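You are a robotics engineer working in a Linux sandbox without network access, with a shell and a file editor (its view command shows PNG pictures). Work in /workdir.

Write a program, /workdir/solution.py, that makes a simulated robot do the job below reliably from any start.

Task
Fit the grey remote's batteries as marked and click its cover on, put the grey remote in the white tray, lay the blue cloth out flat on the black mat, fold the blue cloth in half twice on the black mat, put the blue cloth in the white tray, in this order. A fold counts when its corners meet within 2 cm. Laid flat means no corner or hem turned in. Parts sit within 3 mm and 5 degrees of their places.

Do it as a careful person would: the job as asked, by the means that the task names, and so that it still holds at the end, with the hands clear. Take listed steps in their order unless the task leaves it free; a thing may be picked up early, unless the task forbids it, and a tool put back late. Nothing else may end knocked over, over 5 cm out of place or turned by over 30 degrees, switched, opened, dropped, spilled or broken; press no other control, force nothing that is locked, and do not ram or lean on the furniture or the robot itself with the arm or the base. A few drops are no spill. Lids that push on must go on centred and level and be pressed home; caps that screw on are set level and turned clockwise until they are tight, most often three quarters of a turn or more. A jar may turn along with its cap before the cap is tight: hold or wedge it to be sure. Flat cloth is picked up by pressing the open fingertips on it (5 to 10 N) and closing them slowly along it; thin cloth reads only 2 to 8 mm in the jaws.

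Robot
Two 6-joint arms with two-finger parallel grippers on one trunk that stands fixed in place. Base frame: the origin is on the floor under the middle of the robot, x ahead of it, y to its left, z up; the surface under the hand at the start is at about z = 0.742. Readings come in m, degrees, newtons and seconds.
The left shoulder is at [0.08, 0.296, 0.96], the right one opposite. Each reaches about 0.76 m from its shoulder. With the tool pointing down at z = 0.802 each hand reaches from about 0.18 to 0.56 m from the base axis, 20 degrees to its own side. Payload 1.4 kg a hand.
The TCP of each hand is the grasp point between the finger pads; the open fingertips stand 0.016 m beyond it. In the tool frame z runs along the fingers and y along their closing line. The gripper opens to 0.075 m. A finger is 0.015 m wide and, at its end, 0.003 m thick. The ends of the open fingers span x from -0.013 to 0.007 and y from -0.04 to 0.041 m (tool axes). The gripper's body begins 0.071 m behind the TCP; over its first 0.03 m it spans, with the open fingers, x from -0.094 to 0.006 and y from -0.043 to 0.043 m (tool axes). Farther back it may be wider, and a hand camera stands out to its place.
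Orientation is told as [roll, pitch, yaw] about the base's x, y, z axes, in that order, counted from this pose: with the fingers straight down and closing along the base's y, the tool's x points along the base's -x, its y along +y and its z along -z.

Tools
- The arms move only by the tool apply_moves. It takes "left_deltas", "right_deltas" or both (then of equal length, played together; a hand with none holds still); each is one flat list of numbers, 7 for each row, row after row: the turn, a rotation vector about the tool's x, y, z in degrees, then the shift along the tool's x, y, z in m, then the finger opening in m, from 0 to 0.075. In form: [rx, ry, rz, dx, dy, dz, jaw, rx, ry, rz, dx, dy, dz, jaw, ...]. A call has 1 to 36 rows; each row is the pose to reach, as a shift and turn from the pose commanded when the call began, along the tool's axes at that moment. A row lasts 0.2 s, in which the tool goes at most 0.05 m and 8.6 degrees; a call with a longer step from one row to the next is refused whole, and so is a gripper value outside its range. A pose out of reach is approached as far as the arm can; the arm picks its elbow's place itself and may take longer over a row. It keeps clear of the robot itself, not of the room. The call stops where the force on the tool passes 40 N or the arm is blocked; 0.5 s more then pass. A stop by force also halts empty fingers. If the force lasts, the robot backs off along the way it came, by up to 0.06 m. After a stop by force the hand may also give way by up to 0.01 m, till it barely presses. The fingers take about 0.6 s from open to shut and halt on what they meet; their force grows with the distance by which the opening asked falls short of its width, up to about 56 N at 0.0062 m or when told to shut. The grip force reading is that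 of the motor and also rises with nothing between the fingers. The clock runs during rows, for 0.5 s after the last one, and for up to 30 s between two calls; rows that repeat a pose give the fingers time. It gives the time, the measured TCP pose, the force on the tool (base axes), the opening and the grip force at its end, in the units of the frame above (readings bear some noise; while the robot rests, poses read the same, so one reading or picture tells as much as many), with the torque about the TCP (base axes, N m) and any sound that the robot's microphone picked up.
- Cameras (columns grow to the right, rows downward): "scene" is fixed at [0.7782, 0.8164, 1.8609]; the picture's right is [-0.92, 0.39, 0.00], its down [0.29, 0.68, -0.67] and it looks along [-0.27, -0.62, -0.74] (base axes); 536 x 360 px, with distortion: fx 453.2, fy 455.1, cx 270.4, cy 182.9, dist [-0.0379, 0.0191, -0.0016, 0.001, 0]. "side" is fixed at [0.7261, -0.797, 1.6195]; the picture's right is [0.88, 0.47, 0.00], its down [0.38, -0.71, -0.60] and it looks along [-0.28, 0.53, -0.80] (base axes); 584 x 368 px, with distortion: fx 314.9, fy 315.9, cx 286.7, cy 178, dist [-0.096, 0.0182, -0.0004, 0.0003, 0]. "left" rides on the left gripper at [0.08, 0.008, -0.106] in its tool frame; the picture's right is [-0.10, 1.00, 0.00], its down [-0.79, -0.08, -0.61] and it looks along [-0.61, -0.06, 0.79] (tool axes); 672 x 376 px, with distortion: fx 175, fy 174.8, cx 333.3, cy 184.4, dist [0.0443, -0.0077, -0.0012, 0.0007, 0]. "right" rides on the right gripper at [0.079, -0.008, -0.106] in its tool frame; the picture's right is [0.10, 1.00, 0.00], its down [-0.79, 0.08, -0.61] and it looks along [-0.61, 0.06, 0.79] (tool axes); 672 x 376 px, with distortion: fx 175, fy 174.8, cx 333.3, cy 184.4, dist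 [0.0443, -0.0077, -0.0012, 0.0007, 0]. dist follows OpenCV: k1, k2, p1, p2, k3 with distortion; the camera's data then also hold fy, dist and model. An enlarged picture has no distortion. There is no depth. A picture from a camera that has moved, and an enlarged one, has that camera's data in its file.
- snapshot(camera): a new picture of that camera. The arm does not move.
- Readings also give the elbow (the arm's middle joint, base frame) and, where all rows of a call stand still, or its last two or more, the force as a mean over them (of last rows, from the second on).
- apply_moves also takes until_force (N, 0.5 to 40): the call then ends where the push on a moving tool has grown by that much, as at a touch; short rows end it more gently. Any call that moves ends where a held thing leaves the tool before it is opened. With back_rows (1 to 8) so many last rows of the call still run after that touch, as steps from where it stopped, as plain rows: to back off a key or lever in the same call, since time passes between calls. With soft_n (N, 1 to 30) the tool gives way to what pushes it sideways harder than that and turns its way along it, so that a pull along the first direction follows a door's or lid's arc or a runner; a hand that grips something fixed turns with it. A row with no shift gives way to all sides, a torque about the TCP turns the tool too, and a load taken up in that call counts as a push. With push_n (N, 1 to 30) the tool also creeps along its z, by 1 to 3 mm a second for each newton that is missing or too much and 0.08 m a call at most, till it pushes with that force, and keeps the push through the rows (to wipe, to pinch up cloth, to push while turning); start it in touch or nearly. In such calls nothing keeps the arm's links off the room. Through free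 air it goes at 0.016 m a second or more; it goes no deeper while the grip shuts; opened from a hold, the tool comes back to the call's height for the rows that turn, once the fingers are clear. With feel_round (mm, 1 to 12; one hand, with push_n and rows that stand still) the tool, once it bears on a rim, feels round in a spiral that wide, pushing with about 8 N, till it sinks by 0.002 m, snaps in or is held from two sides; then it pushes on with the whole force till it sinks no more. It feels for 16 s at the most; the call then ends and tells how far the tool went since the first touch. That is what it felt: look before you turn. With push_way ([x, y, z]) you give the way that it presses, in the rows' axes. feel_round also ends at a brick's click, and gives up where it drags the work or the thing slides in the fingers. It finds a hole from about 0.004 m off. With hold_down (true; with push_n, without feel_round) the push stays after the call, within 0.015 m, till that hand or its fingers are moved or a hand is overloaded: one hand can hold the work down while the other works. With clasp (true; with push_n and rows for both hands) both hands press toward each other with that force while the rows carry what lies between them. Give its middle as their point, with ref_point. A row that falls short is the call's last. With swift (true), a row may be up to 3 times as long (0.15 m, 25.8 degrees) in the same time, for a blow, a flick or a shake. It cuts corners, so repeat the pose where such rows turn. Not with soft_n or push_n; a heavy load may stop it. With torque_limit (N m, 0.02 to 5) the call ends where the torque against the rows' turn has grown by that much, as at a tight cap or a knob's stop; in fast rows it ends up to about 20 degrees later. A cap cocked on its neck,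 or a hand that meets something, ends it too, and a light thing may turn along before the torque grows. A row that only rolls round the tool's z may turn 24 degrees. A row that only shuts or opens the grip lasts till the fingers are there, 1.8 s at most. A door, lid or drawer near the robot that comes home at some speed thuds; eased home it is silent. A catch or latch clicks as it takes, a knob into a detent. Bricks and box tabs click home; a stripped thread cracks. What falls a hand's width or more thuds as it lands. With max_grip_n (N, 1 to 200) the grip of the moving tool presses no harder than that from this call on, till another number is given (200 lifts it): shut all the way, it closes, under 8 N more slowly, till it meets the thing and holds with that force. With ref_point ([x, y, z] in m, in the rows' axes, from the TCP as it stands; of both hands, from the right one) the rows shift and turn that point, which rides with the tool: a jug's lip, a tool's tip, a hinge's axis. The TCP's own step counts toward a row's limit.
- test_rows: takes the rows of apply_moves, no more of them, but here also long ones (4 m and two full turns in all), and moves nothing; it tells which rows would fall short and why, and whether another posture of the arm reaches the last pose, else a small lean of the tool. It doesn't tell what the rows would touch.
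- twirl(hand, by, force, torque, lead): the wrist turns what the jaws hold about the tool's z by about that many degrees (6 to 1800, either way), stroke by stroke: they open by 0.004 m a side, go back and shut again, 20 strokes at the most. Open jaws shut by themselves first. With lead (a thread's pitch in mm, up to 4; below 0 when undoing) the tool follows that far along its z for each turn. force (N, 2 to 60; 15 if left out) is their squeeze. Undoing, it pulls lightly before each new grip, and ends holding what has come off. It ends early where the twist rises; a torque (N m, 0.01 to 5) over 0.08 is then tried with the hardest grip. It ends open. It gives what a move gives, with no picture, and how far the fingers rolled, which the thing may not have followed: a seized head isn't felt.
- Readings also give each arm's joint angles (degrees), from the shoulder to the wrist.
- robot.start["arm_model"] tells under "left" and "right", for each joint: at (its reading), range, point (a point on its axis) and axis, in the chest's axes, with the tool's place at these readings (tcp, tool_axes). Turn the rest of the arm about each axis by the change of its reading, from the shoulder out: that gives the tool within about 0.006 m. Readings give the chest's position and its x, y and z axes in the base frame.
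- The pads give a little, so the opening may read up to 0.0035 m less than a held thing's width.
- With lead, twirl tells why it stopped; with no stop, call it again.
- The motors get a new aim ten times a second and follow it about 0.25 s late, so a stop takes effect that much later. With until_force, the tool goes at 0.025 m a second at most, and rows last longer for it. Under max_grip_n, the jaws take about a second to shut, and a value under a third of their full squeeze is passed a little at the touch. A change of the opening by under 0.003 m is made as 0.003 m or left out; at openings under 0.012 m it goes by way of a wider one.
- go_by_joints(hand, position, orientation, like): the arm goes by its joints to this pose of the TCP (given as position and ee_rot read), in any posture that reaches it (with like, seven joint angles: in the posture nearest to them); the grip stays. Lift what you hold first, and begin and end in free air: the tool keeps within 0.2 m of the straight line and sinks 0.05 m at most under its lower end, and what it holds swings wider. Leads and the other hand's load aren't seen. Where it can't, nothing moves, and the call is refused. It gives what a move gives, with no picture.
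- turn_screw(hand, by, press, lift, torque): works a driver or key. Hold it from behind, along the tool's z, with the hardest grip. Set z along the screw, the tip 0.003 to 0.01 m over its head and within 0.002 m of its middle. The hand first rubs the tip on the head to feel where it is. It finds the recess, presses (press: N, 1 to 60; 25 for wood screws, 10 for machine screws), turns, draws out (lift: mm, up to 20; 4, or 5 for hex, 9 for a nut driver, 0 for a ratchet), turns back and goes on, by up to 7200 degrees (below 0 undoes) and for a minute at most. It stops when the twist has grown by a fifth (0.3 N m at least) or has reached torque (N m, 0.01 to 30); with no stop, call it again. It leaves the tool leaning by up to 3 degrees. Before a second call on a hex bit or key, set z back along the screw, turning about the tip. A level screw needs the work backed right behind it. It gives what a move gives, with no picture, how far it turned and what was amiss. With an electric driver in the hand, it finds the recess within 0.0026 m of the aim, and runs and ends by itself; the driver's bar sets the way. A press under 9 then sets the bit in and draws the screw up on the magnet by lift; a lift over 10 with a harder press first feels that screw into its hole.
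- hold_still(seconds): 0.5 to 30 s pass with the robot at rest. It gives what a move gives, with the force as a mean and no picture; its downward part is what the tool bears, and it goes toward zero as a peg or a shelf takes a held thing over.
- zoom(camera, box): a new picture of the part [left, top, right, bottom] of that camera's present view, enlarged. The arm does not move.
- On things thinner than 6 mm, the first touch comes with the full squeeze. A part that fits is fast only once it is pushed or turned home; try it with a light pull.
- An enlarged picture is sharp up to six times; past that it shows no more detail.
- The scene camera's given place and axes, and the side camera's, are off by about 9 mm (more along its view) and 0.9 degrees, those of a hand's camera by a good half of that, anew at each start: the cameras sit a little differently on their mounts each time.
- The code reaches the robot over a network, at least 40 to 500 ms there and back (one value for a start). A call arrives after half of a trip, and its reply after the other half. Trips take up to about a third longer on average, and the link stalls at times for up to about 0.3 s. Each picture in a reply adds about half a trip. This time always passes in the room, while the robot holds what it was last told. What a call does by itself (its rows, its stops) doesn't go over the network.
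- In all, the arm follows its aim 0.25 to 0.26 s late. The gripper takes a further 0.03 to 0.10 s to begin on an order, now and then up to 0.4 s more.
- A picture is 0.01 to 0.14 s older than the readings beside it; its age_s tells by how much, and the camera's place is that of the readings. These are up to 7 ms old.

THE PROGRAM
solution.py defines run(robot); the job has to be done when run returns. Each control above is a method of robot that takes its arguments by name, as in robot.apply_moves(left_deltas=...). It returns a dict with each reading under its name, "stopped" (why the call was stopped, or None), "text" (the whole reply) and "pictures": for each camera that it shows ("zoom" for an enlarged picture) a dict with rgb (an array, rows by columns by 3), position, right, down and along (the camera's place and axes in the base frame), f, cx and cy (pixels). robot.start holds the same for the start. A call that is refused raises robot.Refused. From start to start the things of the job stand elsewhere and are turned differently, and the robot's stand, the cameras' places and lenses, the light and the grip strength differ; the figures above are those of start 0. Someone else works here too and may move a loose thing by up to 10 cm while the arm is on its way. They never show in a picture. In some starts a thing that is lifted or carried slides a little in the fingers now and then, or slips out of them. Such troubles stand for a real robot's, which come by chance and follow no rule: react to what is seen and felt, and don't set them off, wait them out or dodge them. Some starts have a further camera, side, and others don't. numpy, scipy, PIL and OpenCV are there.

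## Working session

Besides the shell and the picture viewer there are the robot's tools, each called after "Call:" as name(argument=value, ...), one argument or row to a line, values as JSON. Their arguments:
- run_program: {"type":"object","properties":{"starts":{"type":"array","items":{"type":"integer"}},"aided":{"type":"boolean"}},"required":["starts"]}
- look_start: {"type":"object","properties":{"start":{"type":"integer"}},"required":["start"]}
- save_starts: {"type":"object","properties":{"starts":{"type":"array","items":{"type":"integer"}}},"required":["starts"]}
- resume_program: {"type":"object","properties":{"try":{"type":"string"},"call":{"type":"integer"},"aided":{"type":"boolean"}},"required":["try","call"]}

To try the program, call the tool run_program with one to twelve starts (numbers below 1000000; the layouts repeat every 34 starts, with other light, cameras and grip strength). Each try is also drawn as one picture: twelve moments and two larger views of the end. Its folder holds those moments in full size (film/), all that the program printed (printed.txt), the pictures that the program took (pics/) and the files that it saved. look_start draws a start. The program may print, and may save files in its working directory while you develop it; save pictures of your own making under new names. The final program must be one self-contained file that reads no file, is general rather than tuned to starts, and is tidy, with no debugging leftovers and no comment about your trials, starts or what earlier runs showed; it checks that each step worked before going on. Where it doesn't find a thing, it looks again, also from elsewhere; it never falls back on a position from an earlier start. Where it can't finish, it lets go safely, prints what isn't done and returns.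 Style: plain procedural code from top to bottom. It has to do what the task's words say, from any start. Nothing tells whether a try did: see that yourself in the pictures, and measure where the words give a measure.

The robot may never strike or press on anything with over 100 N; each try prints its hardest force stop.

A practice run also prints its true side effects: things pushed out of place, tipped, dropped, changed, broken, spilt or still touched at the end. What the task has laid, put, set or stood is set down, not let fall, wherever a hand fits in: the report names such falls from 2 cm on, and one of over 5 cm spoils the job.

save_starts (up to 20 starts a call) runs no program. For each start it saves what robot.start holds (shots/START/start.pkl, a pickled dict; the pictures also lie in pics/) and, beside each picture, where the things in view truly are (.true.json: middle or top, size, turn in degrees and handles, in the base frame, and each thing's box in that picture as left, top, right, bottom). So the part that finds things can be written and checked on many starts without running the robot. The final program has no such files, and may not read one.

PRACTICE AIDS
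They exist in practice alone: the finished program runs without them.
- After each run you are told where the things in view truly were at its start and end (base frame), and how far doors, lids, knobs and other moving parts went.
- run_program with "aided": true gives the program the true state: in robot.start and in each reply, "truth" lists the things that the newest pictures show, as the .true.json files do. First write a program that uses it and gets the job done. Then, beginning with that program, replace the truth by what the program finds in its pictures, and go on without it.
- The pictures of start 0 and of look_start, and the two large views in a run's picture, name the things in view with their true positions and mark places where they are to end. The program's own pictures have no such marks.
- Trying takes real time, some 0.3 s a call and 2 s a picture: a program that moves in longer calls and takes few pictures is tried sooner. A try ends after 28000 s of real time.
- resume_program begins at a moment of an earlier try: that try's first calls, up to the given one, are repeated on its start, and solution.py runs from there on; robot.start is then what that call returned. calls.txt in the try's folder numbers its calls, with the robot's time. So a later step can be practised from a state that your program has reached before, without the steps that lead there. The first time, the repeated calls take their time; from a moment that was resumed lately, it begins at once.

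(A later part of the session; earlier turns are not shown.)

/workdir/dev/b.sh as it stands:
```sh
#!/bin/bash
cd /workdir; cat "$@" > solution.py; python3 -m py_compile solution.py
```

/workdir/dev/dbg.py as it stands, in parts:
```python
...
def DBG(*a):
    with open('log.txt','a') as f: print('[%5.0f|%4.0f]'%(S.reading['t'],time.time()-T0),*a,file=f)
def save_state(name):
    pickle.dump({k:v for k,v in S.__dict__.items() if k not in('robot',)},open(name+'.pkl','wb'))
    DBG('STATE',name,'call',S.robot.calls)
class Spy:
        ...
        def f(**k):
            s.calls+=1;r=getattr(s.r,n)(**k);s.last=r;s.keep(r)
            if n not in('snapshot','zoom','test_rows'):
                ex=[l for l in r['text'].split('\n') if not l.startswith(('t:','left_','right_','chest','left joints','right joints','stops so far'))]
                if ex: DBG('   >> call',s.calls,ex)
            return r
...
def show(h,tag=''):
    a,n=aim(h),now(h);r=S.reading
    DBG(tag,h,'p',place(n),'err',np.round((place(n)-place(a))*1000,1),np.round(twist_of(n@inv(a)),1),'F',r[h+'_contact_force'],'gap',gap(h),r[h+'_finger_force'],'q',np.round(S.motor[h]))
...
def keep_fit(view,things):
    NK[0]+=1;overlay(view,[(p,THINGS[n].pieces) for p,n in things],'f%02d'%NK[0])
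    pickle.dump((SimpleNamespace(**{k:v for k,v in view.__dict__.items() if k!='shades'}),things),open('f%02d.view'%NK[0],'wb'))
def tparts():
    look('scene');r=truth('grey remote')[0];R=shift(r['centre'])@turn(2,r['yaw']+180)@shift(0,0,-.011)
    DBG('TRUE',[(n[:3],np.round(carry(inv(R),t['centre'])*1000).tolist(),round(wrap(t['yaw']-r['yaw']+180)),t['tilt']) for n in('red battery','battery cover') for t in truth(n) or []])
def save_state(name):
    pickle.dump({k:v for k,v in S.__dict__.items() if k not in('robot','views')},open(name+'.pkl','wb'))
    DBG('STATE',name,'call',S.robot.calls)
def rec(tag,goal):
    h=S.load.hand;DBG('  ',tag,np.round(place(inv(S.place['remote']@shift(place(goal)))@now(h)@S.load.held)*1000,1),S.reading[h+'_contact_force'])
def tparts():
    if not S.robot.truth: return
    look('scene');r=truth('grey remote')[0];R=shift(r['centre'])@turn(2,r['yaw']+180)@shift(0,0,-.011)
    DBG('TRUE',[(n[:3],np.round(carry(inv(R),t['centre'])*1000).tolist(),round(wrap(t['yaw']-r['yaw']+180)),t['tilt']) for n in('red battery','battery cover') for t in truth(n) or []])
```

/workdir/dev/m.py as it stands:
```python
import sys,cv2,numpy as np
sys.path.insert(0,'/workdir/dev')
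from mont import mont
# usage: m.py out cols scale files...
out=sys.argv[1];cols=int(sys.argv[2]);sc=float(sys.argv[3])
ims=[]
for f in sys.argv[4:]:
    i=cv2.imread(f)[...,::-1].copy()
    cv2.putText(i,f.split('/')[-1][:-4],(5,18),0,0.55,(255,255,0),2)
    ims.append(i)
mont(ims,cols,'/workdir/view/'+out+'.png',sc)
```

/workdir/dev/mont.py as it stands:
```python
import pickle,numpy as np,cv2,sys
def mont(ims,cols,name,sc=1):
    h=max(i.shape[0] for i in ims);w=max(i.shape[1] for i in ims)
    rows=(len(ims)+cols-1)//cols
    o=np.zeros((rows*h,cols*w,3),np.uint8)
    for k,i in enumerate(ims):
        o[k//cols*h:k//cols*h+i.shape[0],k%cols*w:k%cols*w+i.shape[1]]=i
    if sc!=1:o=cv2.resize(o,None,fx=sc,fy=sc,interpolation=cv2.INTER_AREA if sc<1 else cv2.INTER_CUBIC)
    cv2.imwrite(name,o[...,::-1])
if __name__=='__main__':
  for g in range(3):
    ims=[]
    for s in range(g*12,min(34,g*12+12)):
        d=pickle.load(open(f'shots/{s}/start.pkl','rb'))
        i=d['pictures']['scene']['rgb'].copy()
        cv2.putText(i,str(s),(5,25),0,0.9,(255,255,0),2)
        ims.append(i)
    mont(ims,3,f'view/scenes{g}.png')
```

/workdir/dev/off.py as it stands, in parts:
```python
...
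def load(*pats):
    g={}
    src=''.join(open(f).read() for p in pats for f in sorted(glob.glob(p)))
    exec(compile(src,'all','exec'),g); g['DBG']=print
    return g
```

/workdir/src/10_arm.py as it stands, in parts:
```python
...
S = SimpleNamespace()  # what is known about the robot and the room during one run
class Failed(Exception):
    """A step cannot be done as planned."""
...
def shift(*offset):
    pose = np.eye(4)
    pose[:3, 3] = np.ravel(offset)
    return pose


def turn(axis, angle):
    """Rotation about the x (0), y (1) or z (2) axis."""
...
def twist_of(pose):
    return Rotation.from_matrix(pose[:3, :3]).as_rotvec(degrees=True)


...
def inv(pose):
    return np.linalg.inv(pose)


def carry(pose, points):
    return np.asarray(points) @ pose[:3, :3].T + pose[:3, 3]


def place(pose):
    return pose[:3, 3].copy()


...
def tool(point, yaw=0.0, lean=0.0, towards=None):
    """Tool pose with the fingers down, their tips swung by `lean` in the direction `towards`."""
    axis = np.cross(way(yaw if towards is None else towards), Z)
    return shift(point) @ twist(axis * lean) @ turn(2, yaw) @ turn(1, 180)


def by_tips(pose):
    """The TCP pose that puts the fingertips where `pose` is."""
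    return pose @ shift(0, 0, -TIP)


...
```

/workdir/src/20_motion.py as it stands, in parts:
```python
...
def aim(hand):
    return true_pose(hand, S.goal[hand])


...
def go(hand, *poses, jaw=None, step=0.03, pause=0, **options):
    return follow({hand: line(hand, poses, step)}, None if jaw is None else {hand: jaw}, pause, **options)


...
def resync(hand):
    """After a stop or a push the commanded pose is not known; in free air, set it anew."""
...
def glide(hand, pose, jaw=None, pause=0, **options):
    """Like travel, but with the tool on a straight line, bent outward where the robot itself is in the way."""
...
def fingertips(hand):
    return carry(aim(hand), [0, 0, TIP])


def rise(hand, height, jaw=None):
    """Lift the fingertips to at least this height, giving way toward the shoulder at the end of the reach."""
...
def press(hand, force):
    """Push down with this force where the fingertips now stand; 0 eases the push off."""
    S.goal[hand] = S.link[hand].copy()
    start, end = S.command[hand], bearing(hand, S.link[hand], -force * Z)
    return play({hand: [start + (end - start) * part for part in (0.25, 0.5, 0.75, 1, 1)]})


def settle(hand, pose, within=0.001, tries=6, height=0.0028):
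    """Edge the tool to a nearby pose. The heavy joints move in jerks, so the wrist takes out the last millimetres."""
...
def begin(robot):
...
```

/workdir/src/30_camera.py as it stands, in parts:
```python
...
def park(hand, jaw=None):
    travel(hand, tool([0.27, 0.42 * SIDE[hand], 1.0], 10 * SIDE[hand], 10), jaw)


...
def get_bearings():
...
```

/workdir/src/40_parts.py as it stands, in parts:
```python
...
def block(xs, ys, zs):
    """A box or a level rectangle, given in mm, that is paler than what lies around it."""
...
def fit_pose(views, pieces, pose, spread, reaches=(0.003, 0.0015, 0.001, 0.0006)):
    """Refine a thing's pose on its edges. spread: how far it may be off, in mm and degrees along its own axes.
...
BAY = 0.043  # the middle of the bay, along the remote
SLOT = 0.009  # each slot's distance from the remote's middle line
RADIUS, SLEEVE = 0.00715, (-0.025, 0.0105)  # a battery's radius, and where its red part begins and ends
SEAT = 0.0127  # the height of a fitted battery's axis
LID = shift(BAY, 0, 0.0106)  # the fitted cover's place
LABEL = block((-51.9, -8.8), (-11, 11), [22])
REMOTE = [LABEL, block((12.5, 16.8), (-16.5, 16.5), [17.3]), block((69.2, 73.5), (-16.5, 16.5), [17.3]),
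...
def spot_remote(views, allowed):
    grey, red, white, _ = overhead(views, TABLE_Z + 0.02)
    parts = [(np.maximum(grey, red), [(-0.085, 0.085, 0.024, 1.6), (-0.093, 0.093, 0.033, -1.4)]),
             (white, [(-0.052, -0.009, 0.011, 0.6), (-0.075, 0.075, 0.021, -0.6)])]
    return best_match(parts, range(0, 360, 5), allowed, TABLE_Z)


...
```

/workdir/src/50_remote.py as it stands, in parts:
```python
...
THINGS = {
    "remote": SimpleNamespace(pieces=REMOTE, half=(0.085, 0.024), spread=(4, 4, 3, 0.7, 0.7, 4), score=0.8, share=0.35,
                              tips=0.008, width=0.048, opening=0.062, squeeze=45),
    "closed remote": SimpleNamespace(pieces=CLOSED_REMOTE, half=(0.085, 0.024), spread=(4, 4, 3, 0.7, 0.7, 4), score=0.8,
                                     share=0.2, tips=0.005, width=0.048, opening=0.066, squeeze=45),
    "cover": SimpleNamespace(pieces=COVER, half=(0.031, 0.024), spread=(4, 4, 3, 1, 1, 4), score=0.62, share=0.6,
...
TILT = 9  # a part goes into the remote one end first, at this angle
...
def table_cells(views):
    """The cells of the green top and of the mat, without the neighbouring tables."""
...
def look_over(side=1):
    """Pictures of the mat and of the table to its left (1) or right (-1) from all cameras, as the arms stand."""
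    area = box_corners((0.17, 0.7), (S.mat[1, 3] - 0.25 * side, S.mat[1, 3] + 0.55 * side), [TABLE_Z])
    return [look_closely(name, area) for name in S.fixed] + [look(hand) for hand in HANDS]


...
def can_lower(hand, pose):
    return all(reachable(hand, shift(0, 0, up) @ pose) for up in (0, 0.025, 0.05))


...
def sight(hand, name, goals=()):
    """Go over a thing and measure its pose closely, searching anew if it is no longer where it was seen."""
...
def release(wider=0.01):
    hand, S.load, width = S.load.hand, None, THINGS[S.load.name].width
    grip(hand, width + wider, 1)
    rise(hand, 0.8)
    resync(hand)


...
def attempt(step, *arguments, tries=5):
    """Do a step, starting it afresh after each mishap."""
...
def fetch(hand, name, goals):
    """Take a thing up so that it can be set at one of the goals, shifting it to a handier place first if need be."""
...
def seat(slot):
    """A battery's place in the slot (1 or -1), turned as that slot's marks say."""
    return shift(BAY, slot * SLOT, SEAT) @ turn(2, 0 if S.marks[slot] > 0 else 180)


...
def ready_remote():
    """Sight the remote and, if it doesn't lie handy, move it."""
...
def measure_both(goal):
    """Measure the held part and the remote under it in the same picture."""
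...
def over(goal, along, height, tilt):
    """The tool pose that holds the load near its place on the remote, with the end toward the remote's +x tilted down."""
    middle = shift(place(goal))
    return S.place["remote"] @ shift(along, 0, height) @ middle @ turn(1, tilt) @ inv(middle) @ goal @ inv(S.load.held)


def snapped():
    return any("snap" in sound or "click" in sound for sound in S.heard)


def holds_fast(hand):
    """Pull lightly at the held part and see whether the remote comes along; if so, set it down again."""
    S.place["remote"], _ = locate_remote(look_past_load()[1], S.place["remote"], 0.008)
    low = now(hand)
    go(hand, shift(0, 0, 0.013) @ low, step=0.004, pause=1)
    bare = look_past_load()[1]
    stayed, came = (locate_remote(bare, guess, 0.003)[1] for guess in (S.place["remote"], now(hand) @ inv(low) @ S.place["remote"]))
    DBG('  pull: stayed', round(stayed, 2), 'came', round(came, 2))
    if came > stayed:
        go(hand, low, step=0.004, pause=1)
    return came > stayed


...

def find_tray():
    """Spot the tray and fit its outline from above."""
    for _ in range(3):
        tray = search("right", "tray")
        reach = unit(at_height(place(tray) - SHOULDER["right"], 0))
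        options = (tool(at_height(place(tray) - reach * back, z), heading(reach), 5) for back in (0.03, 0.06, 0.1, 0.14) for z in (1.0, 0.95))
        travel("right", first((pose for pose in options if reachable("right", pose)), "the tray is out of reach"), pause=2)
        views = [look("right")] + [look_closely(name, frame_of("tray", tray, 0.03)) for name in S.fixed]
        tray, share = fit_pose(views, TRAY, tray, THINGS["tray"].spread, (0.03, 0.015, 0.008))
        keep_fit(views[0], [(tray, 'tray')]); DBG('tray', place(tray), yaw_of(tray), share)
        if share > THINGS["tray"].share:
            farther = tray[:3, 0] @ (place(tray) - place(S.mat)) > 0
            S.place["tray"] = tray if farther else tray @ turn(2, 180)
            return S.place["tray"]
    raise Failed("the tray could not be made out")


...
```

View /workdir/view/a.png

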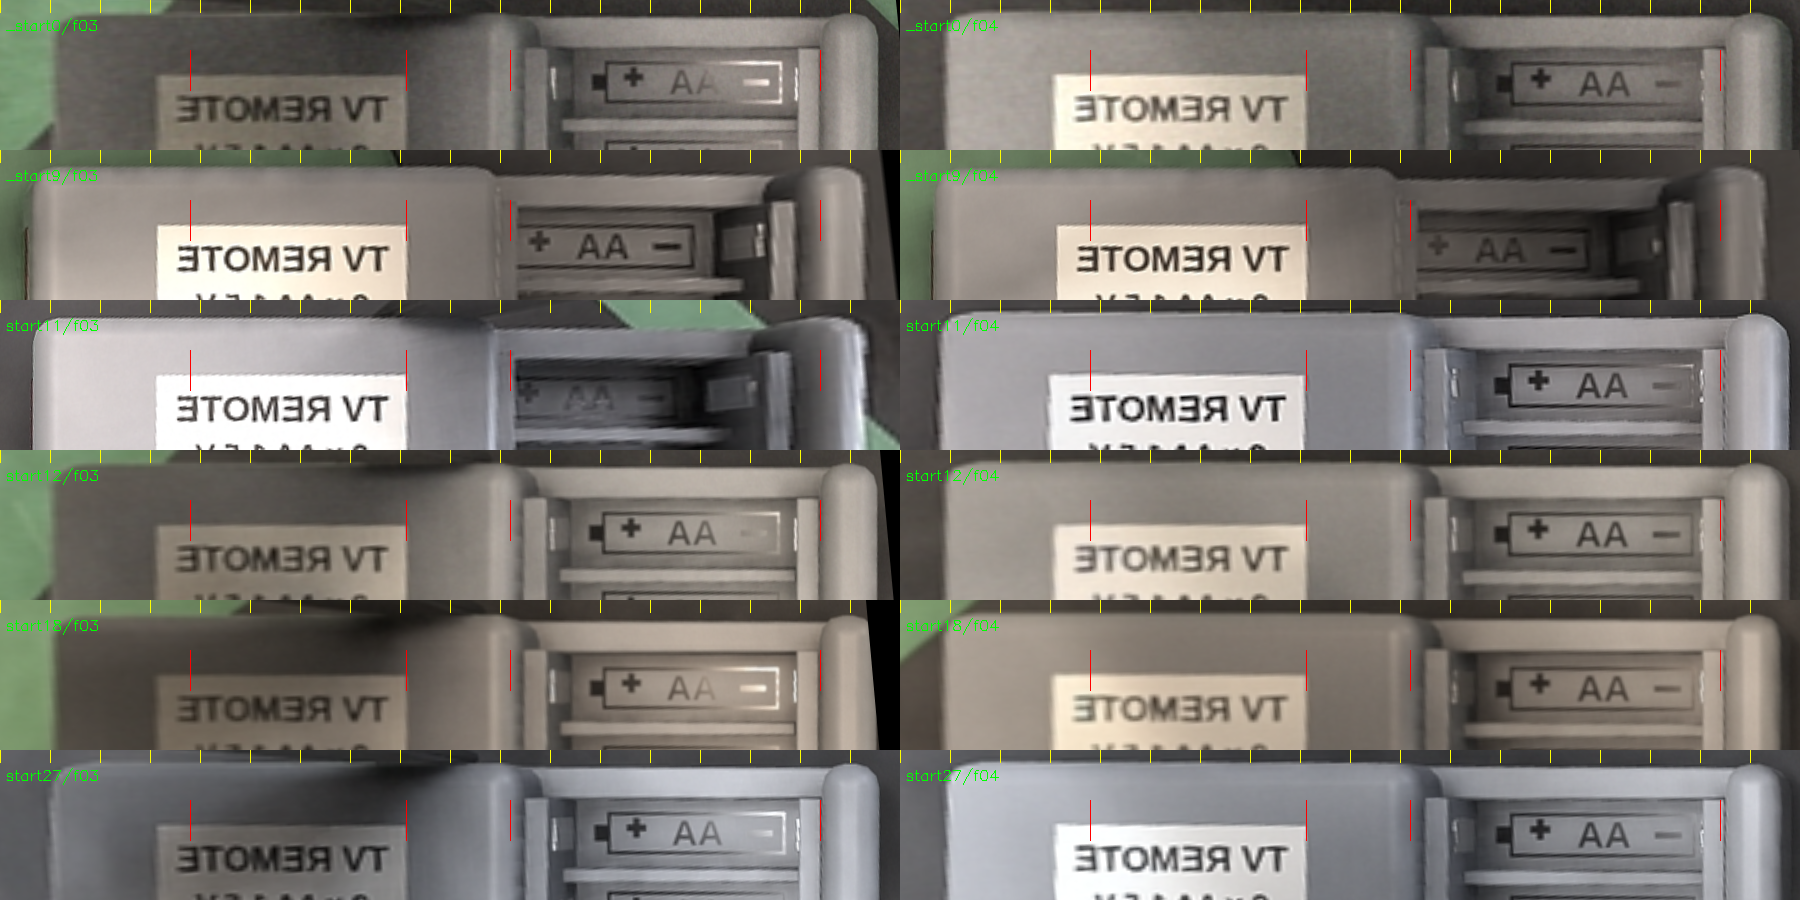

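```bash
cd /workdir; python3 - <<'E'
import re
p='src/40_parts.py';s=open(p).read()
s=s.replace("LABEL = block((-51.9, -8.8), (-11, 11), [22])","LABEL = block((-58.7, -8.7), (-11, 11), [22])")
s=s.replace("[(-0.052, -0.009, 0.011, 0.6)","[(-0.0587, -0.0087, 0.011, 0.6)")
open(p,'w').write(s)
p='src/50_remote.py';s=open(p).read()
a=s.index("def holds_fast");b=s.index("def find_tray")
new='''def lay_in(goal, short, force):
    """Dip one end of the held part into the bay, slide it up to the bay's end, level it, press on it and let go."""
    hand = S.load.hand
    glide(hand, over(goal, -short, 0.036, 0))
    go(hand, over(goal, -short, 0.028, TILT), step=0.008, pause=1)
    measure_both(goal)
    go(hand, over(goal, -short, 0.019, TILT), step=0.005, pause=1)
    settle(hand, over(goal, -short, 0.019, TILT), 0.0008, 4)
    S.heard.clear()
    go(hand, over(goal, -short, 0.0105, TILT), step=0.003, pause=1); rec('dipped', goal)
    go(hand, over(goal, 0.003, 0.0105, TILT), step=0.002); rec('slid', goal)
    go(hand, *(over(goal, 0.003 + 0.002 * k, 0.0105 - 0.006 * k, TILT * (1 - k)) for k in np.linspace(0.2, 1, 5)), pause=1); rec('level', goal)
    press(hand, force)
    press(hand, 0); rec('pressed %d' % force, goal)
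    release(0.005)


def thumb(spot_on_remote, opening, force):
    """Press on a spot of the remote with the fingertips."""
    tips = S.place["remote"] @ shift(spot_on_remote)
    poses = [tips @ by_tips(tool([0, 0, 0], flip)) @ shift(0.003, 0, 0) for flip in (0, 180)]
    pose = min(poses, key=lambda pose: np.linalg.norm(twist_of(inv(aim("left")) @ pose)) + 999 * (not can_lower("left", pose)))
    glide("left", shift(0, 0, 0.025) @ pose, opening)
    go("left", shift(0, 0, 0.01) @ pose, step=0.006, pause=1)
    settle("left", shift(0, 0, 0.01) @ pose, 0.001, 4)
    go("left", shift(0, 0, -0.003) @ pose, step=0.003, pause=1); show("left", 'thumb')
    for part in (0.6, 1):
        press("left", part * force); show("left", 'pressing')
    press("left", 0)
    rise("left", 0.8)
    resync("left")


def fitted_at(view, name, goal):
    """Where a part that was laid into the remote truly is, from its place there; None if it is not in the bay."""
    there = S.place["remote"] @ goal
    spread = (0.7, 0.7, 4, 0.01, 3, 1)
    pose, share = max((fit_pose([view], THINGS[name].pieces, shift(0, 0, up) @ there, spread, (0.002, 0.001, 0.0006)) for up in (0, 0.0055)),
                      key=lambda fit: fit[1])
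    ends = carry(inv(there) @ pose, np.outer((-1, 1), X) * THINGS[name].half[0])[:, 2]
    keep_fit(view, [(pose, name), (S.place["remote"], 'remote')]); DBG('  fitted', name, np.round(place(inv(there) @ pose) * 1000, 1), np.round(ends * 1000, 1), round(share, 2), snapped()); tparts()
    return pose, ends.max() if share > 0.3 else np.inf


def fit_battery(slot):
    if S.place.get("remote") is None:
        ready_remote()
    if slot not in S.filled:
        fetch("left", "battery", [S.place["remote"] @ seat(slot)])
        lay_in(seat(slot), 0.0035, 9)
        S.filled.append(slot)
    for presses in range(4):
        pose, height = fitted_at(ready_remote(), "battery", seat(slot))
        if presses and height < (0.005 if snapped() else 0.0025):
            return
        if height > 0.0095:
            break
        thumb([BAY, slot * SLOT, SEAT + RADIUS + 0.004], 0.005, 20 + 2 * presses)
    S.filled.remove(slot)
    raise Failed("the battery is not in its slot")


def fit_cover():
    if S.place.get("remote") is None:
        ready_remote()
    goal = fetch("left", "cover", [S.place["remote"] @ LID @ turn(2, flip) for flip in (0, 180)])
    lay_in(inv(S.place["remote"]) @ goal, 0.006, 12)
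    for presses in range(2):
        S.place["closed remote"] = S.place["remote"]
        view = sight("left", "closed remote")
        S.place["remote"] = S.place["closed remote"]
        pose, height = fitted_at(view, "cover", LID)
        if presses:
            return
        thumb([BAY, 0, 0.026], 0.025, 24)


'''
s=s[:a]+new+s[b:]
open(p,'w').write(s)
E
cat > dev/e9.py <<'E'


@guard
def run(robot):
    st=int(os.getcwd().split('start')[-1])
    begin(Spy(robot));get_bearings();save_state('cal')
    S.place={};S.filled=[];S.load=None;S.table=table_cells(look_over())
    attempt(read_slots)
    for slot in(1,-1): attempt(fit_battery,slot)
    save_state('two')
    attempt(fit_cover);save_state('closed')
    attempt(stow_remote);park('right');save_state('stowed')
E
dev/b.sh src/[1-5]*.py dev/dbg.py dev/e9.py
```

```text
(no output)
```

Call:
run_program(
  starts=[1,2,3,4,5,6],
  aided=true,
)

```text
start 1: the program ran to its end; ended at 370 s after 262 calls; force stops 0; side effects: none; picture: runs/047_start1/film.png
truly, at the start (base frame, m): grey remote middle [0.362, 0.299, 0.751], turned -94.0 degrees; red battery middle [0.269, 0.489, 0.747], turned 28.0 degrees; red battery middle [0.223, 0.281, 0.747], turned -67.0 degrees; battery cover middle [0.288, 0.243, 0.746], turned -81.0 degrees; white tray top [0.485, -0.418, 0.744], turned -67.0 degrees; blue cloth middle [0.549, 0.351, 0.757], its own corners [[0.447, 0.368, 0.741], [0.49, 0.269, 0.741], [0.627, 0.377, 0.741], [0.498, 0.445, 0.747]], 30% lying open; black mat top [0.436, -0.03, 0.742], turned -90.0 degrees; battery rest middle [0.269, 0.35, 0.745], turned -90.0 degrees
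truly, at the end (base frame, m): grey remote middle [0.386, -0.459, 0.755], turned -66.0 degrees; red battery middle [0.377, -0.417, 0.756], turned -66.0 degrees; red battery middle [0.36, -0.425, 0.756], turned -66.0 degrees; battery cover middle [0.372, -0.42, 0.76], turned 113.0 degrees; white tray top [0.486, -0.418, 0.744], turned -67.0 degrees; blue cloth middle [0.549, 0.351, 0.757], its own corners [[0.447, 0.368, 0.741], [0.49, 0.269, 0.741], [0.627, 0.377, 0.741], [0.498, 0.445, 0.747]], 30% lying open; black mat top [0.436, -0.03, 0.742], turned -90.0 degrees; battery rest middle [0.269, 0.35, 0.745], turned -90.0 degrees; white tray middle [0.486, -0.418, 0.752], turned -67.0 degrees; round lens middle [0.286, -0.705, 0.758], turned -90.0 degrees; round lens middle [0.336, -0.705, 0.758], turned -90.0 degrees; round lens middle [0.286, -0.745, 0.758], turned -90.0 degrees; round lens middle [0.336, -0.745, 0.758], turned -90.0 degrees
the battery is not in its slot; trying again

start 2: the program ran to its end; ended at 26 s after 15 calls; force stops 0; side effects: none; picture: runs/047_start2/film.png
truly, at the start (base frame, m): grey remote middle [0.391, 0.263, 0.751], turned 94.0 degrees; red battery middle [0.315, 0.407, 0.747], turned -74.0 degrees; red battery middle [0.241, 0.15, 0.747], turned -165.0 degrees; battery cover middle [0.251, 0.209, 0.746], turned -87.0 degrees; white tray top [0.407, -0.463, 0.744], turned -75.0 degrees; blue cloth middle [0.616, 0.302, 0.759], its own corners [[0.524, 0.337, 0.741], [0.553, 0.224, 0.741], [0.681, 0.277, 0.741], [0.604, 0.385, 0.751]], 26% lying open; black mat top [0.436, -0.08, 0.742], turned -90.0 degrees; battery rest middle [0.269, 0.3, 0.745], turned -90.0 degrees
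truly, at the end (base frame, m): grey remote middle [0.391, 0.263, 0.751], turned 94.0 degrees; red battery middle [0.315, 0.407, 0.747], turned -74.0 degrees; red battery middle [0.241, 0.15, 0.747], turned -165.0 degrees; battery cover middle [0.251, 0.209, 0.746], turned -87.0 degrees; white tray top [0.407, -0.463, 0.744], turned -75.0 degrees; blue cloth middle [0.616, 0.302, 0.759], its own corners [[0.524, 0.337, 0.741], [0.553, 0.224, 0.741], [0.681, 0.277, 0.741], [0.604, 0.385, 0.751]], 26% lying open; black mat top [0.436, -0.08, 0.742], turned -90.0 degrees; battery rest middle [0.269, 0.3, 0.745], turned -90.0 degrees; white tray middle [0.407, -0.463, 0.752], turned -75.0 degrees

start 3: the program ran to its end; ended at 382 s after 297 calls; force stops 0; side effects: none; picture: runs/047_start3/film.png
truly, at the start (base frame, m): grey remote middle [0.436, 0.326, 0.751], turned -77.0 degrees; red battery middle [0.387, 0.179, 0.747], turned -101.0 degrees; red battery middle [0.33, 0.211, 0.747], turned 83.0 degrees; battery cover middle [0.448, 0.161, 0.747], turned 85.0 degrees; white tray top [0.464, -0.469, 0.744], turned -98.0 degrees; blue cloth middle [0.659, 0.265, 0.759], its own corners [[0.579, 0.303, 0.741], [0.588, 0.209, 0.741], [0.729, 0.256, 0.741], [0.651, 0.355, 0.741]], 25% lying open; black mat top [0.486, -0.08, 0.742], turned -90.0 degrees; battery rest middle [0.319, 0.3, 0.745], turned -90.0 degrees
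truly, at the end (base frame, m): grey remote middle [0.359, -0.001, 0.753], turned 48.0 degrees; red battery middle [0.324, -0.026, 0.754], turned 47.0 degrees; red battery middle [0.338, -0.039, 0.754], turned 48.0 degrees; battery cover middle [0.328, -0.03, 0.758], turned 48.0 degrees; white tray top [0.464, -0.469, 0.744], turned -98.0 degrees; blue cloth middle [0.659, 0.265, 0.759], its own corners [[0.579, 0.303, 0.741], [0.588, 0.209, 0.741], [0.729, 0.256, 0.741], [0.651, 0.355, 0.741]], 25% lying open; black mat top [0.486, -0.08, 0.742], turned -90.0 degrees; battery rest middle [0.319, 0.3, 0.745], turned -90.0 degrees; white tray middle [0.464, -0.469, 0.752], turned -98.0 degrees; round lens middle [0.336, -0.755, 0.758], turned -90.0 degrees; round lens middle [0.386, -0.755, 0.758], turned -90.0 degrees; round lens middle [0.336, -0.795, 0.758], turned -90.0 degrees
the battery has moved; trying again
the closed remote could not be made out closely; trying again
the left hand cannot reach [ 0.38 -0.02  1.  ]; trying again
the left hand cannot reach [ 0.38 -0.02  1.  ]; trying again
the left hand cannot reach [ 0.38 -0.02  1.  ]; trying again
the left hand cannot reach [ 0.38 -0.02  1.  ]; trying again

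start 4: the program ran to its end; ended at 721 s after 394 calls; force stops 0; side effects: none; picture: runs/047_start4/film.png
truly, at the start (base frame, m): grey remote middle [0.406, 0.245, 0.751], turned -90.0 degrees; red battery middle [0.266, 0.211, 0.747], turned 67.0 degrees; red battery middle [0.499, 0.211, 0.747], turned 94.0 degrees; battery cover middle [0.332, 0.176, 0.746], turned 167.0 degrees; white tray top [0.484, -0.442, 0.744], turned -93.0 degrees; blue cloth middle [0.661, 0.272, 0.76], its own corners [[0.583, 0.326, 0.741], [0.57, 0.221, 0.741], [0.72, 0.245, 0.741], [0.697, 0.37, 0.741]], 25% lying open; black mat top [0.486, -0.08, 0.742], turned -90.0 degrees; battery rest middle [0.319, 0.3, 0.745], turned -90.0 degrees
truly, at the end (base frame, m): grey remote middle [0.584, -0.451, 0.755], turned 86.0 degrees; red battery middle [0.59, -0.493, 0.756], turned 87.0 degrees; red battery middle [0.572, -0.492, 0.756], turned 87.0 degrees; battery cover middle [0.578, -0.493, 0.76], turned 87.0 degrees; white tray top [0.487, -0.447, 0.744], turned -94.0 degrees; blue cloth middle [0.661, 0.272, 0.76], its own corners [[0.583, 0.326, 0.741], [0.57, 0.221, 0.741], [0.72, 0.245, 0.741], [0.697, 0.37, 0.741]], 25% lying open; black mat top [0.486, -0.08, 0.742], turned -90.0 degrees; battery rest middle [0.319, 0.3, 0.745], turned -90.0 degrees
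the closed remote was not found; trying again
the closed remote was not found; trying again
the closed remote was not found; trying again
the closed remote was not found; trying again
the closed remote was not found; trying again

start 5: the program ran to its end; ended at 772 s after 414 calls; force stops 0; side effects: none; picture: runs/047_start5/film.png
truly, at the start (base frame, m): grey remote middle [0.374, 0.261, 0.752], turned -105.0 degrees; red battery middle [0.229, 0.31, 0.747], turned -67.0 degrees; red battery middle [0.373, 0.436, 0.747], turned -39.0 degrees; battery cover middle [0.246, 0.233, 0.746], turned -108.0 degrees; white tray top [0.502, -0.415, 0.744], turned -71.0 degrees; blue cloth middle [0.554, 0.313, 0.762], its own corners [[0.455, 0.348, 0.741], [0.481, 0.244, 0.741], [0.615, 0.288, 0.742], [0.55, 0.426, 0.741]], 24% lying open; black mat top [0.436, -0.03, 0.742], turned -90.0 degrees; battery rest middle [0.269, 0.35, 0.745], turned -90.0 degrees
truly, at the end (base frame, m): grey remote middle [0.401, -0.448, 0.755], turned -69.0 degrees; red battery middle [0.377, -0.412, 0.756], turned -69.0 degrees; red battery middle [0.395, -0.406, 0.756], turned -70.0 degrees; battery cover middle [0.389, -0.408, 0.76], turned 110.0 degrees; white tray top [0.502, -0.415, 0.744], turned -71.0 degrees; blue cloth middle [0.554, 0.313, 0.762], its own corners [[0.455, 0.348, 0.741], [0.481, 0.244, 0.741], [0.615, 0.288, 0.742], [0.55, 0.426, 0.741]], 24% lying open; black mat top [0.436, -0.03, 0.742], turned -90.0 degrees; battery rest middle [0.269, 0.35, 0.745], turned -89.0 degrees; white tray middle [0.502, -0.415, 0.752], turned -71.0 degrees; round lens middle [0.286, -0.705, 0.758], turned -90.0 degrees; round lens middle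 [0.336, -0.705, 0.758], turned -90.0 degrees; round lens middle [0.286, -0.745, 0.758], turned -90.0 degrees; round lens middle [0.336, -0.745, 0.758], turned -90.0 degrees; round lens middle [0.286, -0.785, 0.758], turned -90.0 degrees; round lens middle [0.336, -0.785, 0.758], turned -90.0 degrees
the battery is not in its slot; trying again
the battery is not in its slot; trying again
the battery is not in its slot; trying again

start 6: the program ran to its end; ended at 67 s after 34 calls; force stops 0; side effects: none; picture: runs/047_start6/film.png
truly, at the start (base frame, m): grey remote middle [0.435, 0.175, 0.751], turned -81.0 degrees; red battery middle [0.342, 0.366, 0.747], turned -64.0 degrees; red battery middle [0.525, 0.309, 0.747], turned 86.0 degrees; battery cover middle [0.303, 0.148, 0.746], turned -129.0 degrees; white tray top [0.47, -0.489, 0.744], turned -96.0 degrees; blue cloth middle [0.642, 0.252, 0.763], its own corners [[0.552, 0.298, 0.741], [0.576, 0.18, 0.741], [0.687, 0.23, 0.81], [0.633, 0.343, 0.741]], 22% lying open; black mat top [0.486, -0.13, 0.742], turned -90.0 degrees; battery rest middle [0.319, 0.25, 0.745], turned -90.0 degrees
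truly, at the end (base frame, m): grey remote middle [0.435, 0.175, 0.751], turned -81.0 degrees; red battery middle [0.342, 0.366, 0.747], turned -64.0 degrees; red battery middle [0.525, 0.309, 0.747], turned 86.0 degrees; battery cover middle [0.303, 0.148, 0.746], turned -129.0 degrees; white tray top [0.47, -0.489, 0.744], turned -96.0 degrees; blue cloth middle [0.642, 0.252, 0.763], its own corners [[0.552, 0.298, 0.741], [0.576, 0.18, 0.741], [0.687, 0.23, 0.81], [0.633, 0.343, 0.741]], 22% lying open; black mat top [0.486, -0.13, 0.742], turned -90.0 degrees; battery rest middle [0.319, 0.25, 0.745], turned -90.0 degrees; white tray middle [0.47, -0.489, 0.752], turned -96.0 degrees; round lens middle [0.336, -0.805, 0.758], turned -90.0 degrees
```

```bash
cd /workdir; for s in 2 6; do tail -8 runs/047_start$s/log.txt | cut -c1-200; done; for s in 1 3 4 5; do echo == $s; grep -E "snap|fitted|TRUE|MISHAP|STATE|search closed|fit closed|over remote" runs/047_start$s/log.txt | sed -E 's/^\[ *([0-9]+)\|[ 0-9]+\]/\1/; s/ +/ /g; s/\.0\b//g' | cut -c1-130 | head -42; done
```

```text
                         ~~~~~^^^^^^^^^^^^
  File "solution.py", line 383, in swing
    start, end = S.goal[hand], track(hand, [pose])[0]
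                               ~~~~~^^^^^^^^^^^^^^
  File "solution.py", line 298, in track
    raise Failed(f"the {hand} hand cannot reach {np.round(place(poses[-1]), 3)}")
<run_path>.Failed: the right hand cannot reach [0.48 0.   0.94]

                         ~~~~~^^^^^^^^^^^^
  File "solution.py", line 383, in swing
    start, end = S.goal[hand], track(hand, [pose])[0]
                               ~~~~~^^^^^^^^^^^^^^
  File "solution.py", line 298, in track
    raise Failed(f"the {hand} hand cannot reach {np.round(place(poses[-1]), 3)}")
<run_path>.Failed: the left hand cannot reach [ 0.3  -0.12  1.  ]

== 1
64 STATE cal call 35
130 over remote [ 1.6 -0.9 -0.9] 0.74 held [-1.6 0.6 12.1] 0.93
136 >> call 84 ['heard: snap']
143 fitted battery [ 0.1 -0.1 -0.1] [-0.8 0.5] 0.75 True
143 TRUE [('red', [-272, -376, 5], 162, 0), ('red', [43, 9, 14], -180, 10), ('bat', [-109, -191, 4], 53, 0)]
156 fitted battery [-0.3 -0.2 -0.6] [-0.6 -0.6] 0.77 True
156 TRUE [('red', [-272, -376, 5], 162, 0), ('red', [43, 9, 12], -180, 13), ('bat', [-109, -191, 4], 53, 0)]
182 over remote [ 7.3 -0.4 -0.8] 0.59 held [-0.2 0.8 11. ] 0.79
198 fitted battery [-1.6 0.8 -0.6] [ 2. -3.1] 0.54 False
198 TRUE [('red', [47, -9, 19], 179, 29), ('red', [43, 9, 12], -180, 12), ('bat', [-109, -191, 4], 53, 0)]
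210 fitted battery [ 0.3 0.2 11.2] [13. 9.5] 0.54 False
210 TRUE [('red', [47, -9, 19], 179, 31), ('red', [43, 9, 12], -180, 12), ('bat', [-109, -191, 4], 53, 0)]
210 MISHAP the battery is not in its slot
241 over remote [ 7.5 -0.5 -0. ] 0.55 held [ 0.3 0.7 14.6] 0.85
255 fitted battery [-0.9 -0.1 2.4] [0.9 3.9] 0.72 False
255 TRUE [('red', [42, -10, 14], -180, 21), ('red', [42, 8, 12], -180, 11), ('bat', [-111, -192, 4], 53, 0)]
262 >> call 182 ['heard: snap']
268 fitted battery [-0.5 -0. -0.1] [-0.9 0.6] 0.75 True
268 TRUE [('red', [42, -10, 12], -180, 23), ('red', [42, 8, 12], -180, 11), ('bat', [-111, -192, 4], 53, 0)]
268 STATE two call 188
290 over remote [ 1.7 -1.4 -1.5] 0.65 held [-0.7 0.6 18.6] 0.76
312 fit closed remote [0.38]
312 fitted cover [-1.6 -0.8 -4.2] [-3.5 -5. ] 0.57 False
312 TRUE [('red', [42, -10, 12], -180, 24), ('red', [42, 8, 12], -180, 11), ('bat', [42, -4, 16], 0, 3)]
324 fit closed remote [0.36]
324 fitted cover [-1.4 -0.9 -3.9] [-3.2 -4.7] 0.6 False
324 TRUE [('red', [42, -10, 12], -180, 24), ('red', [42, 8, 12], -180, 10), ('bat', [42, -4, 16], 0, 3)]
324 STATE closed call 230
345 fit closed remote [0.46]
368 fit closed remote [0.24]
370 STATE stowed call 262
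== 3
67 STATE cal call 35
115 MISHAP the battery has moved
140 over remote [ 2.6 -0.3 -0.1] 0.75 held [ 0.4 0.2 11.6] 0.63
152 fitted battery [0.5 0.3 1.6] [0.7 2.5] 0.71 False
152 TRUE [('red', [-149, -103, 5], 32, 0), ('red', [42, 9, 14], -179, 42), ('bat', [-177, -46, 5], -142, 2)]
162 >> call 112 ['heard: snap']
169 fitted battery [ 0.1 0.3 -0.9] [-1. -0.8] 0.58 True
169 TRUE [('red', [-149, -103, 5], 32, 0), ('red', [42, 9, 12], -179, 46), ('bat', [-177, -46, 5], -142, 2)]
191 over remote [ 7.5 -2.1 -1.6] 0.51 held [ 1.2 0.3 12.1] 0.83
213 fitted battery [ 0.2 -0.3 1.2] [1. 1.4] 0.39 False
213 TRUE [('red', [42, -9, 19], 178, 17), ('red', [42, 10, 12], -179, 45), ('bat', [-179, -44, 5], -143, 2)]
220 >> call 157 ['heard: snap']
227 fitted battery [ 0.9 -0.1 -0. ] [-0.1 0.1] 0.52 True
227 TRUE [('red', [42, -9, 12], 179, 24), ('red', [42, 10, 12], -180, 45), ('bat', [-179, -44, 5], -143, 2)]
227 STATE two call 163
245 over remote [ 0.7 -1. -2.3] 0.85 held [ 0.8 0.3 16.9] 0.83
259 fit closed remote [0.19]
264 search closed remote [0.368 0.016 0.74 ] -135 1.16
269 fit closed remote [0.18]
275 search closed remote [0.368 0.016 0.74 ] -135 1.16
280 fit closed remote [0.2]
280 MISHAP the closed remote could not be made out closely
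303 MISHAP the left hand cannot reach [ 0.38 -0.02 1. ]
329 MISHAP the left hand cannot reach [ 0.38 -0.02 1. ]
355 MISHAP the left hand cannot reach [ 0.38 -0.02 1. ]
381 MISHAP the left hand cannot reach [ 0.38 -0.02 1. ]
== 4
84 STATE cal call 37
150 over remote [ 1.2 -0.2 -0.7] 0.82 held [-0.3 1. 12.8] 0.57
176 fitted battery [ 0. -0. 0.4] [-0.4 1.2] 0.83 False
176 TRUE [('red', [42, 8, 14], -180, 3), ('red', [-231, -37, 5], -131, 0), ('bat', [-88, -131, 4], -58, 0)]
183 >> call 98 ['heard: snap']
193 fitted battery [ 0.2 -0.3 -1.7] [-2.2 -1.3] 0.83 True
193 TRUE [('red', [42, 8, 12], -180, 7), ('red', [-231, -37, 5], -131, 0), ('bat', [-88, -131, 4], -58, 0)]
222 over remote [-0.6 -1.1 -0.6] 0.71 held [ 0.4 1. 12.3] 0.53
248 fitted battery [-1.7 0.1 4.4] [3.9 5. ] 0.67 False
248 TRUE [('red', [42, 9, 12], -180, 8), ('red', [42, -10, 14], -180, 13), ('bat', [-88, -132, 4], -57, 0)]
255 >> call 140 ['heard: snap']
264 fitted battery [-1.3 0. 1.7] [1.7 1.7] 0.71 True
264 TRUE [('red', [42, 9, 12], -180, 8), ('red', [42, -10, 12], -179, 8), ('bat', [-88, -132, 4], -57, 0)]
264 STATE two call 147
298 over remote [0.2 0.4 0. ] 0.85 held [-0.3 1.1 18.8] 0.72
330 fit closed remote [0.38]
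330 fitted cover [ 0.4 -2.6 5.9] [5.8 6. ] 0.7 False
330 TRUE [('red', [42, 9, 12], -180, 8), ('red', [43, -9, 12], -180, 8), ('bat', [42, -4, 16], -180, 3)]
347 fit closed remote [0.4]
347 fitted cover [-0.3 -2.5 2.6] [-1. 6.1] 0.61 False
347 TRUE [('red', [42, 9, 12], -180, 8), ('red', [43, -9, 12], -180, 8), ('bat', [42, -4, 16], -180, 3)]
347 STATE closed call 195
373 fit closed remote [0.41]
399 fit closed remote [0.17]
405 search closed remote [ 0.57 -0.374 0.74 ] -5 0.72
405 search closed remote [ 0.57 -0.376 0.74 ] -5 0.7
415 search closed remote [ 0.57 -0.372 0.74 ] -5 0.72
415 search closed remote [ 0.554 -0.364 0.74 ] 0 0.73
423 search closed remote [ 0.568 -0.372 0.74 ] -5 0.72
423 search closed remote [ 0.554 -0.374 0.74 ] -5 0.71
433 search closed remote [ 0.57 -0.374 0.74 ] -5 0.73
433 search closed remote [ 0.57 -0.378 0.74 ] -5 0.76
444 search closed remote [ 0.56 -0.544 0.74 ] -5 0.73
444 search closed remote [ 0.592 -0.378 0.74 ] 130 0.65
444 MISHAP the closed remote was not found
472 search closed remote [ 0.57 -0.374 0.74 ] -5 0.71
472 search closed remote [ 0.362 -0.422 0.74 ] -95 0.69
482 search closed remote [ 0.56 -0.544 0.74 ] -5 0.71
482 search closed remote [ 0.554 -0.362 0.74 ] 0 0.7
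490 search closed remote [ 0.568 -0.37 0.74 ] 0 0.71
490 search closed remote [ 0.544 -0.372 0.74 ] -5 0.71
499 search closed remote [ 0.56 -0.544 0.74 ] -5 0.72
== 5
85 STATE cal call 35
174 over remote [ 8.3 -0.5 -0.9] 0.56 held [-2.3 0.8 14.6] 0.86
202 fitted battery [0.2 0.2 6.8] [7.2 6.4] 0.52 False
202 TRUE [('red', [47, 8, 19], 179, 33), ('red', [-295, -275, 5], 94, 0), ('bat', [-60, -229, 4], 25, 0)]
226 fitted battery [-3.3 0.3 2.7] [ 6.5 -1. ] 0.78 False
226 TRUE [('red', [47, 8, 19], 178, 31), ('red', [-295, -275, 5], 94, 0), ('bat', [-60, -229, 4], 25, 0)]
248 fitted battery [-0.5 0.9 7.8] [8.5 7.1] 0.45 False
248 TRUE [('red', [47, 8, 19], 177, 26), ('red', [-295, -275, 5], 94, 0), ('bat', [-60, -229, 4], 25, 0)]
269 fitted battery [-3. 0.2 2.5] [ 5.7 -0.7] 0.67 False
269 TRUE [('red', [46, 8, 19], 178, 31), ('red', [-295, -276, 5], 94, 0), ('bat', [-60, -230, 4], 25, 0)]
284 MISHAP the battery is not in its slot
321 over remote [ 7.5 1.1 -0.9] 0.58 held [-0.9 0.8 12.4] 0.84
344 fitted battery [-0.8 0.2 5.5] [5.6 5.4] 0.44 False
344 TRUE [('red', [46, 9, 19], -180, 17), ('red', [-301, -271, 5], 93, 0), ('bat', [-65, -230, 4], 24, 0)]
366 fitted battery [-3.2 0. 2.5] [ 6. -1.] 0.62 False
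366 TRUE [('red', [46, 9, 19], -180, 17), ('red', [-301, -271, 5], 93, 0), ('bat', [-65, -230, 4], 24, 0)]
383 fitted battery [-3.4 0.2 3.2] [ 7.5 -1.1] 0.82 False
383 TRUE [('red', [46, 9, 19], 178, 19), ('red', [-301, -271, 5], 93, 0), ('bat', [-65, -230, 4], 24, 0)]
401 fitted battery [-3.2 0.2 2.7] [ 6.2 -0.8] 0.71 False
401 TRUE [('red', [46, 8, 19], 178, 19), ('red', [-301, -271, 5], 93, 0), ('bat', [-65, -230, 4], 24, 0)]
422 MISHAP the battery is not in its slot
456 over remote [ 7.7 -1.2 -1. ] 0.53 held [ 1.2 0.9 10.1] 0.8
478 fitted battery [0.3 1. 6. ] [5.2 6.9] 0.21 False
478 TRUE [('red', [46, 8, 19], 175, 37), ('red', [-297, -275, 5], 94, 0), ('bat', [-62, -230, 4], 25, 0)]
478 MISHAP the battery is not in its slot
511 over remote [ 1.8 -0.4 -1. ] 0.63 held [-0.8 0.9 13.8] 0.91
523 >> call 278 ['heard: snap']
532 fitted battery [ 0.1 -0. 0.3] [-3.8 4.5] 0.85 True
532 TRUE [('red', [42, 9, 13], -179, 38), ('red', [-298, -275, 5], 94, 0), ('bat', [-62, -229, 4], 25, 0)]
548 fitted battery [-0.6 -0.1 0.2] [-0.4 0.9] 0.94 True
548 TRUE [('red', [43, 10, 12], -179, 25), ('red', [-298, -275, 5], 94, 0), ('bat', [-62, -229, 4], 25, 0)]
582 over remote [ 6.5 -0.3 -1.1] 0.52 held [-0.8 1. 13.4] 0.87
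605 fitted battery [0.3 0.1 1.6] [1.9 1.3] 0.31 False
605 TRUE [('red', [42, 9, 12], -180, 26), ('red', [41, -10, 19], 177, 22), ('bat', [-69, -229, 4], 24, 0)]
618 >> call 332 ['heard: snap']
632 fitted battery [-0.8 0.1 0.8] [0.7 1. ] 0.74 True
632 TRUE [('red', [42, 9, 12], -180, 26), ('red', [41, -10, 12], 178, 8), ('bat', [-69, -229, 4], 24, 0)]
632 STATE two call 338
663 over remote [ 2.6 -1.6 -1.6] 1 held [ 0.7 1. 18.3] 0.66
692 fit closed remote [0.33]
692 fitted cover [-0.7 -2. 0.1] [-3.4 3.6] 0.69 False
692 TRUE [('red', [42, 11, 12], -179, 26), ('red', [42, -9, 12], 179, 8), ('bat', [42, -4, 16], 0, 3)]
```

```bash
cd /workdir; for s in 1 3 4 5; do awk '/STATE two/{p=1} p' runs/047_start$s/log.txt | grep -E "dipped|slid|level|pressed|thumb|pressing" | head -7| sed -E 's/^\[ *([0-9]+)\|[ 0-9]+\]/\1/; s/ +/ /g' | cut -c1-150; done; grep -h TRUE runs/042*/log.txt | tail -3; cat > dev/fv.py <<'E'
import sys,glob,pickle
for R in sys.argv[1:]:
    print(R,' '.join(f[-7:-5]+':'+'+'.join(n[:3] for _,n in pickle.load(open(f,'rb'))[1]) for f in sorted(glob.glob(R+'/f*.view'))))
E
python3 dev/fv.py runs/047_start{1,3,4}
```

```text
293 dipped [-5.7 0.3 10.9] [0.8, -0.4, 1.3]
295 slid [ 0.8 0.1 10.8] [-2.0, 5.5, 0.5]
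296 level [1.5 0.5 7.9] [2.9, -2.7, -2.0]
300 pressed 12 [ 2.1 -2.6 -0.2] [0.9, -0.7, 1.5]
317 thumb left p [ 0.318 -0.0206 0.782 ] err [-0.4 -1. 0.7] [-0.2 -0.1 0.1] F [-0.9, 1.3, 1.8] gap 0.0263 0.0 q [43. 39. 99. 44. 89. 88.]
319 pressing left p [ 0.3164 -0.0177 0.7757] err [-1.6 2.8 -6.4] [0.7 0.4 0. ] F [0.7, 0.1, 14.4] gap 0.0261 0.0 q [43. 40. 99. 43. 90. 88.]
320 pressing left p [ 0.315 -0.0155 0.7734] err [-1.3 2.2 -2.3] [0.5 0.2 0. ] F [-1.1, 1.6, 26.4] gap 0.0259 0.1 q [43. 40. 99. 43. 90. 88.]
249 dipped [-5.6 -0.4 10.3] [-0.9, 1.2, 2.1]
251 slid [-0.8 -0.3 10.2] [-2.3, 6.0, 0.4]
253 level [0.7 0.3 7.3] [3.0, -4.8, -1.5]
256 pressed 12 [ 1. -4.5 -0.7] [-0.2, -1.6, 1.6]
308 dipped [-5.6 0.1 10.1] [-0.4, -0.3, 1.4]
310 slid [ 0.7 -0.4 9.6] [-1.8, 5.5, 1.3]
312 level [1.1 0.5 7.5] [3.3, -4.5, -2.2]
316 pressed 12 [ 1.8 -5.5 -0.7] [-1.1, 1.1, 1.0]
338 thumb left p [ 0.328 -0.0221 0.7838] err [ 0.6 -0.6 0.7] [-0.2 -0.3 -0. ] F [-0.6, -1.1, 2.1] gap 0.0267 0.0 q [45. 38. 98. 40. 90. 88.]
339 pressing left p [ 0.3242 -0.0181 0.7753] err [-3.8 3.9 -8.5] [1. 1. 0.] F [-0.4, -0.4, 14.3] gap 0.0267 0.5 q [45. 39. 98. 40. 90. 88.]
341 pressing left p [ 0.3219 -0.016 0.7718] err [-2.4 2.1 -3.5] [ 0.5 0.5 -0. ] F [-0.7, 1.0, 25.3] gap 0.0267 0.1 q [46. 40. 98. 40. 91. 88.]
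669 dipped [-5.4 0.4 9.3] [1.7, 0.1, 2.5]
671 slid [-1.4 -1.4 9.9] [-1.8, 6.7, 1.0]
674 level [ 1.3 -0.4 7.7] [3.1, -4.1, -1.5]
678 pressed 12 [ 1.7 -2.5 0.3] [0.3, -0.1, 1.9]
705 thumb left p [ 0.3166 -0.013 0.7876] err [ 0.4 -0. 1. ] [0.1 0.1 0.1] F [-0.2, -0.1, 2.2] gap 0.024 0.2 q [42. 42. 92. 47. 91. 91.]
707 pressing left p [ 0.3125 -0.0079 0.7761] err [ -4.1 5.1 -11.5] [1.2 0.9 0. ] F [-0.9, 0.3, 11.8] gap 0.024 0.1 q [42. 43. 93. 47. 92. 91.]
709 pressing left p [ 0.3109 -0.006 0.7733] err [-1.6 1.8 -2.8] [0.3 0.2 0. ] F [-1.0, 0.8, 25.0] gap 0.024 0.1 q [42. 43. 93. 47. 92. 91.]
runs/047_start1 01:rem 02:rem 03:rem 04:rem 05:bat 06:bat 07:bat+rem 08:rem 09:bat+rem 10:rem 11:bat+rem 12:bat 13:bat 14:bat+rem 15:rem 16:bat+rem 17:rem 18:bat+rem 19:bat 20:bat 21:bat+rem 22:rem 23:bat+rem 24:rem 25:bat+rem 26:cov 27:cov 28:cov+rem 29:clo 30:cov+rem 31:clo 32:cov+rem 33:tra 34:clo 35:clo 36:clo 37:clo
runs/047_start3 01:rem 02:rem 03:rem 04:rem 05:bat 06:bat 07:bat 08:bat 09:bat+rem 10:rem 11:bat+rem 12:rem 13:bat+rem 14:bat 15:bat 16:bat+rem 17:rem 18:bat+rem 19:rem 20:bat+rem 21:cov 22:cov 23:cov+rem 24:clo 25:clo 26:clo
runs/047_start4 01:rem 02:rem 03:rem 04:rem 05:bat 06:bat 07:bat+rem 08:rem 09:bat+rem 10:rem 11:bat+rem 12:bat 13:bat 14:bat+rem 15:rem 16:bat+rem 17:rem 18:bat+rem 19:cov 20:cov 21:cov+rem 22:clo 23:cov+rem 24:clo 25:cov+rem 26:tra 27:clo 28:clo 29:clo 30:clo 31:tra 32:tra 33:tra 34:tra
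```

```bash
cd /workdir; python3 dev/m.py a 3 0.75 runs/047_start1/f{14,16,21,28,32}.png runs/047_start3/f{16,24}.png runs/047_start4/f{25,30}.png
```

```text
(no output)
```

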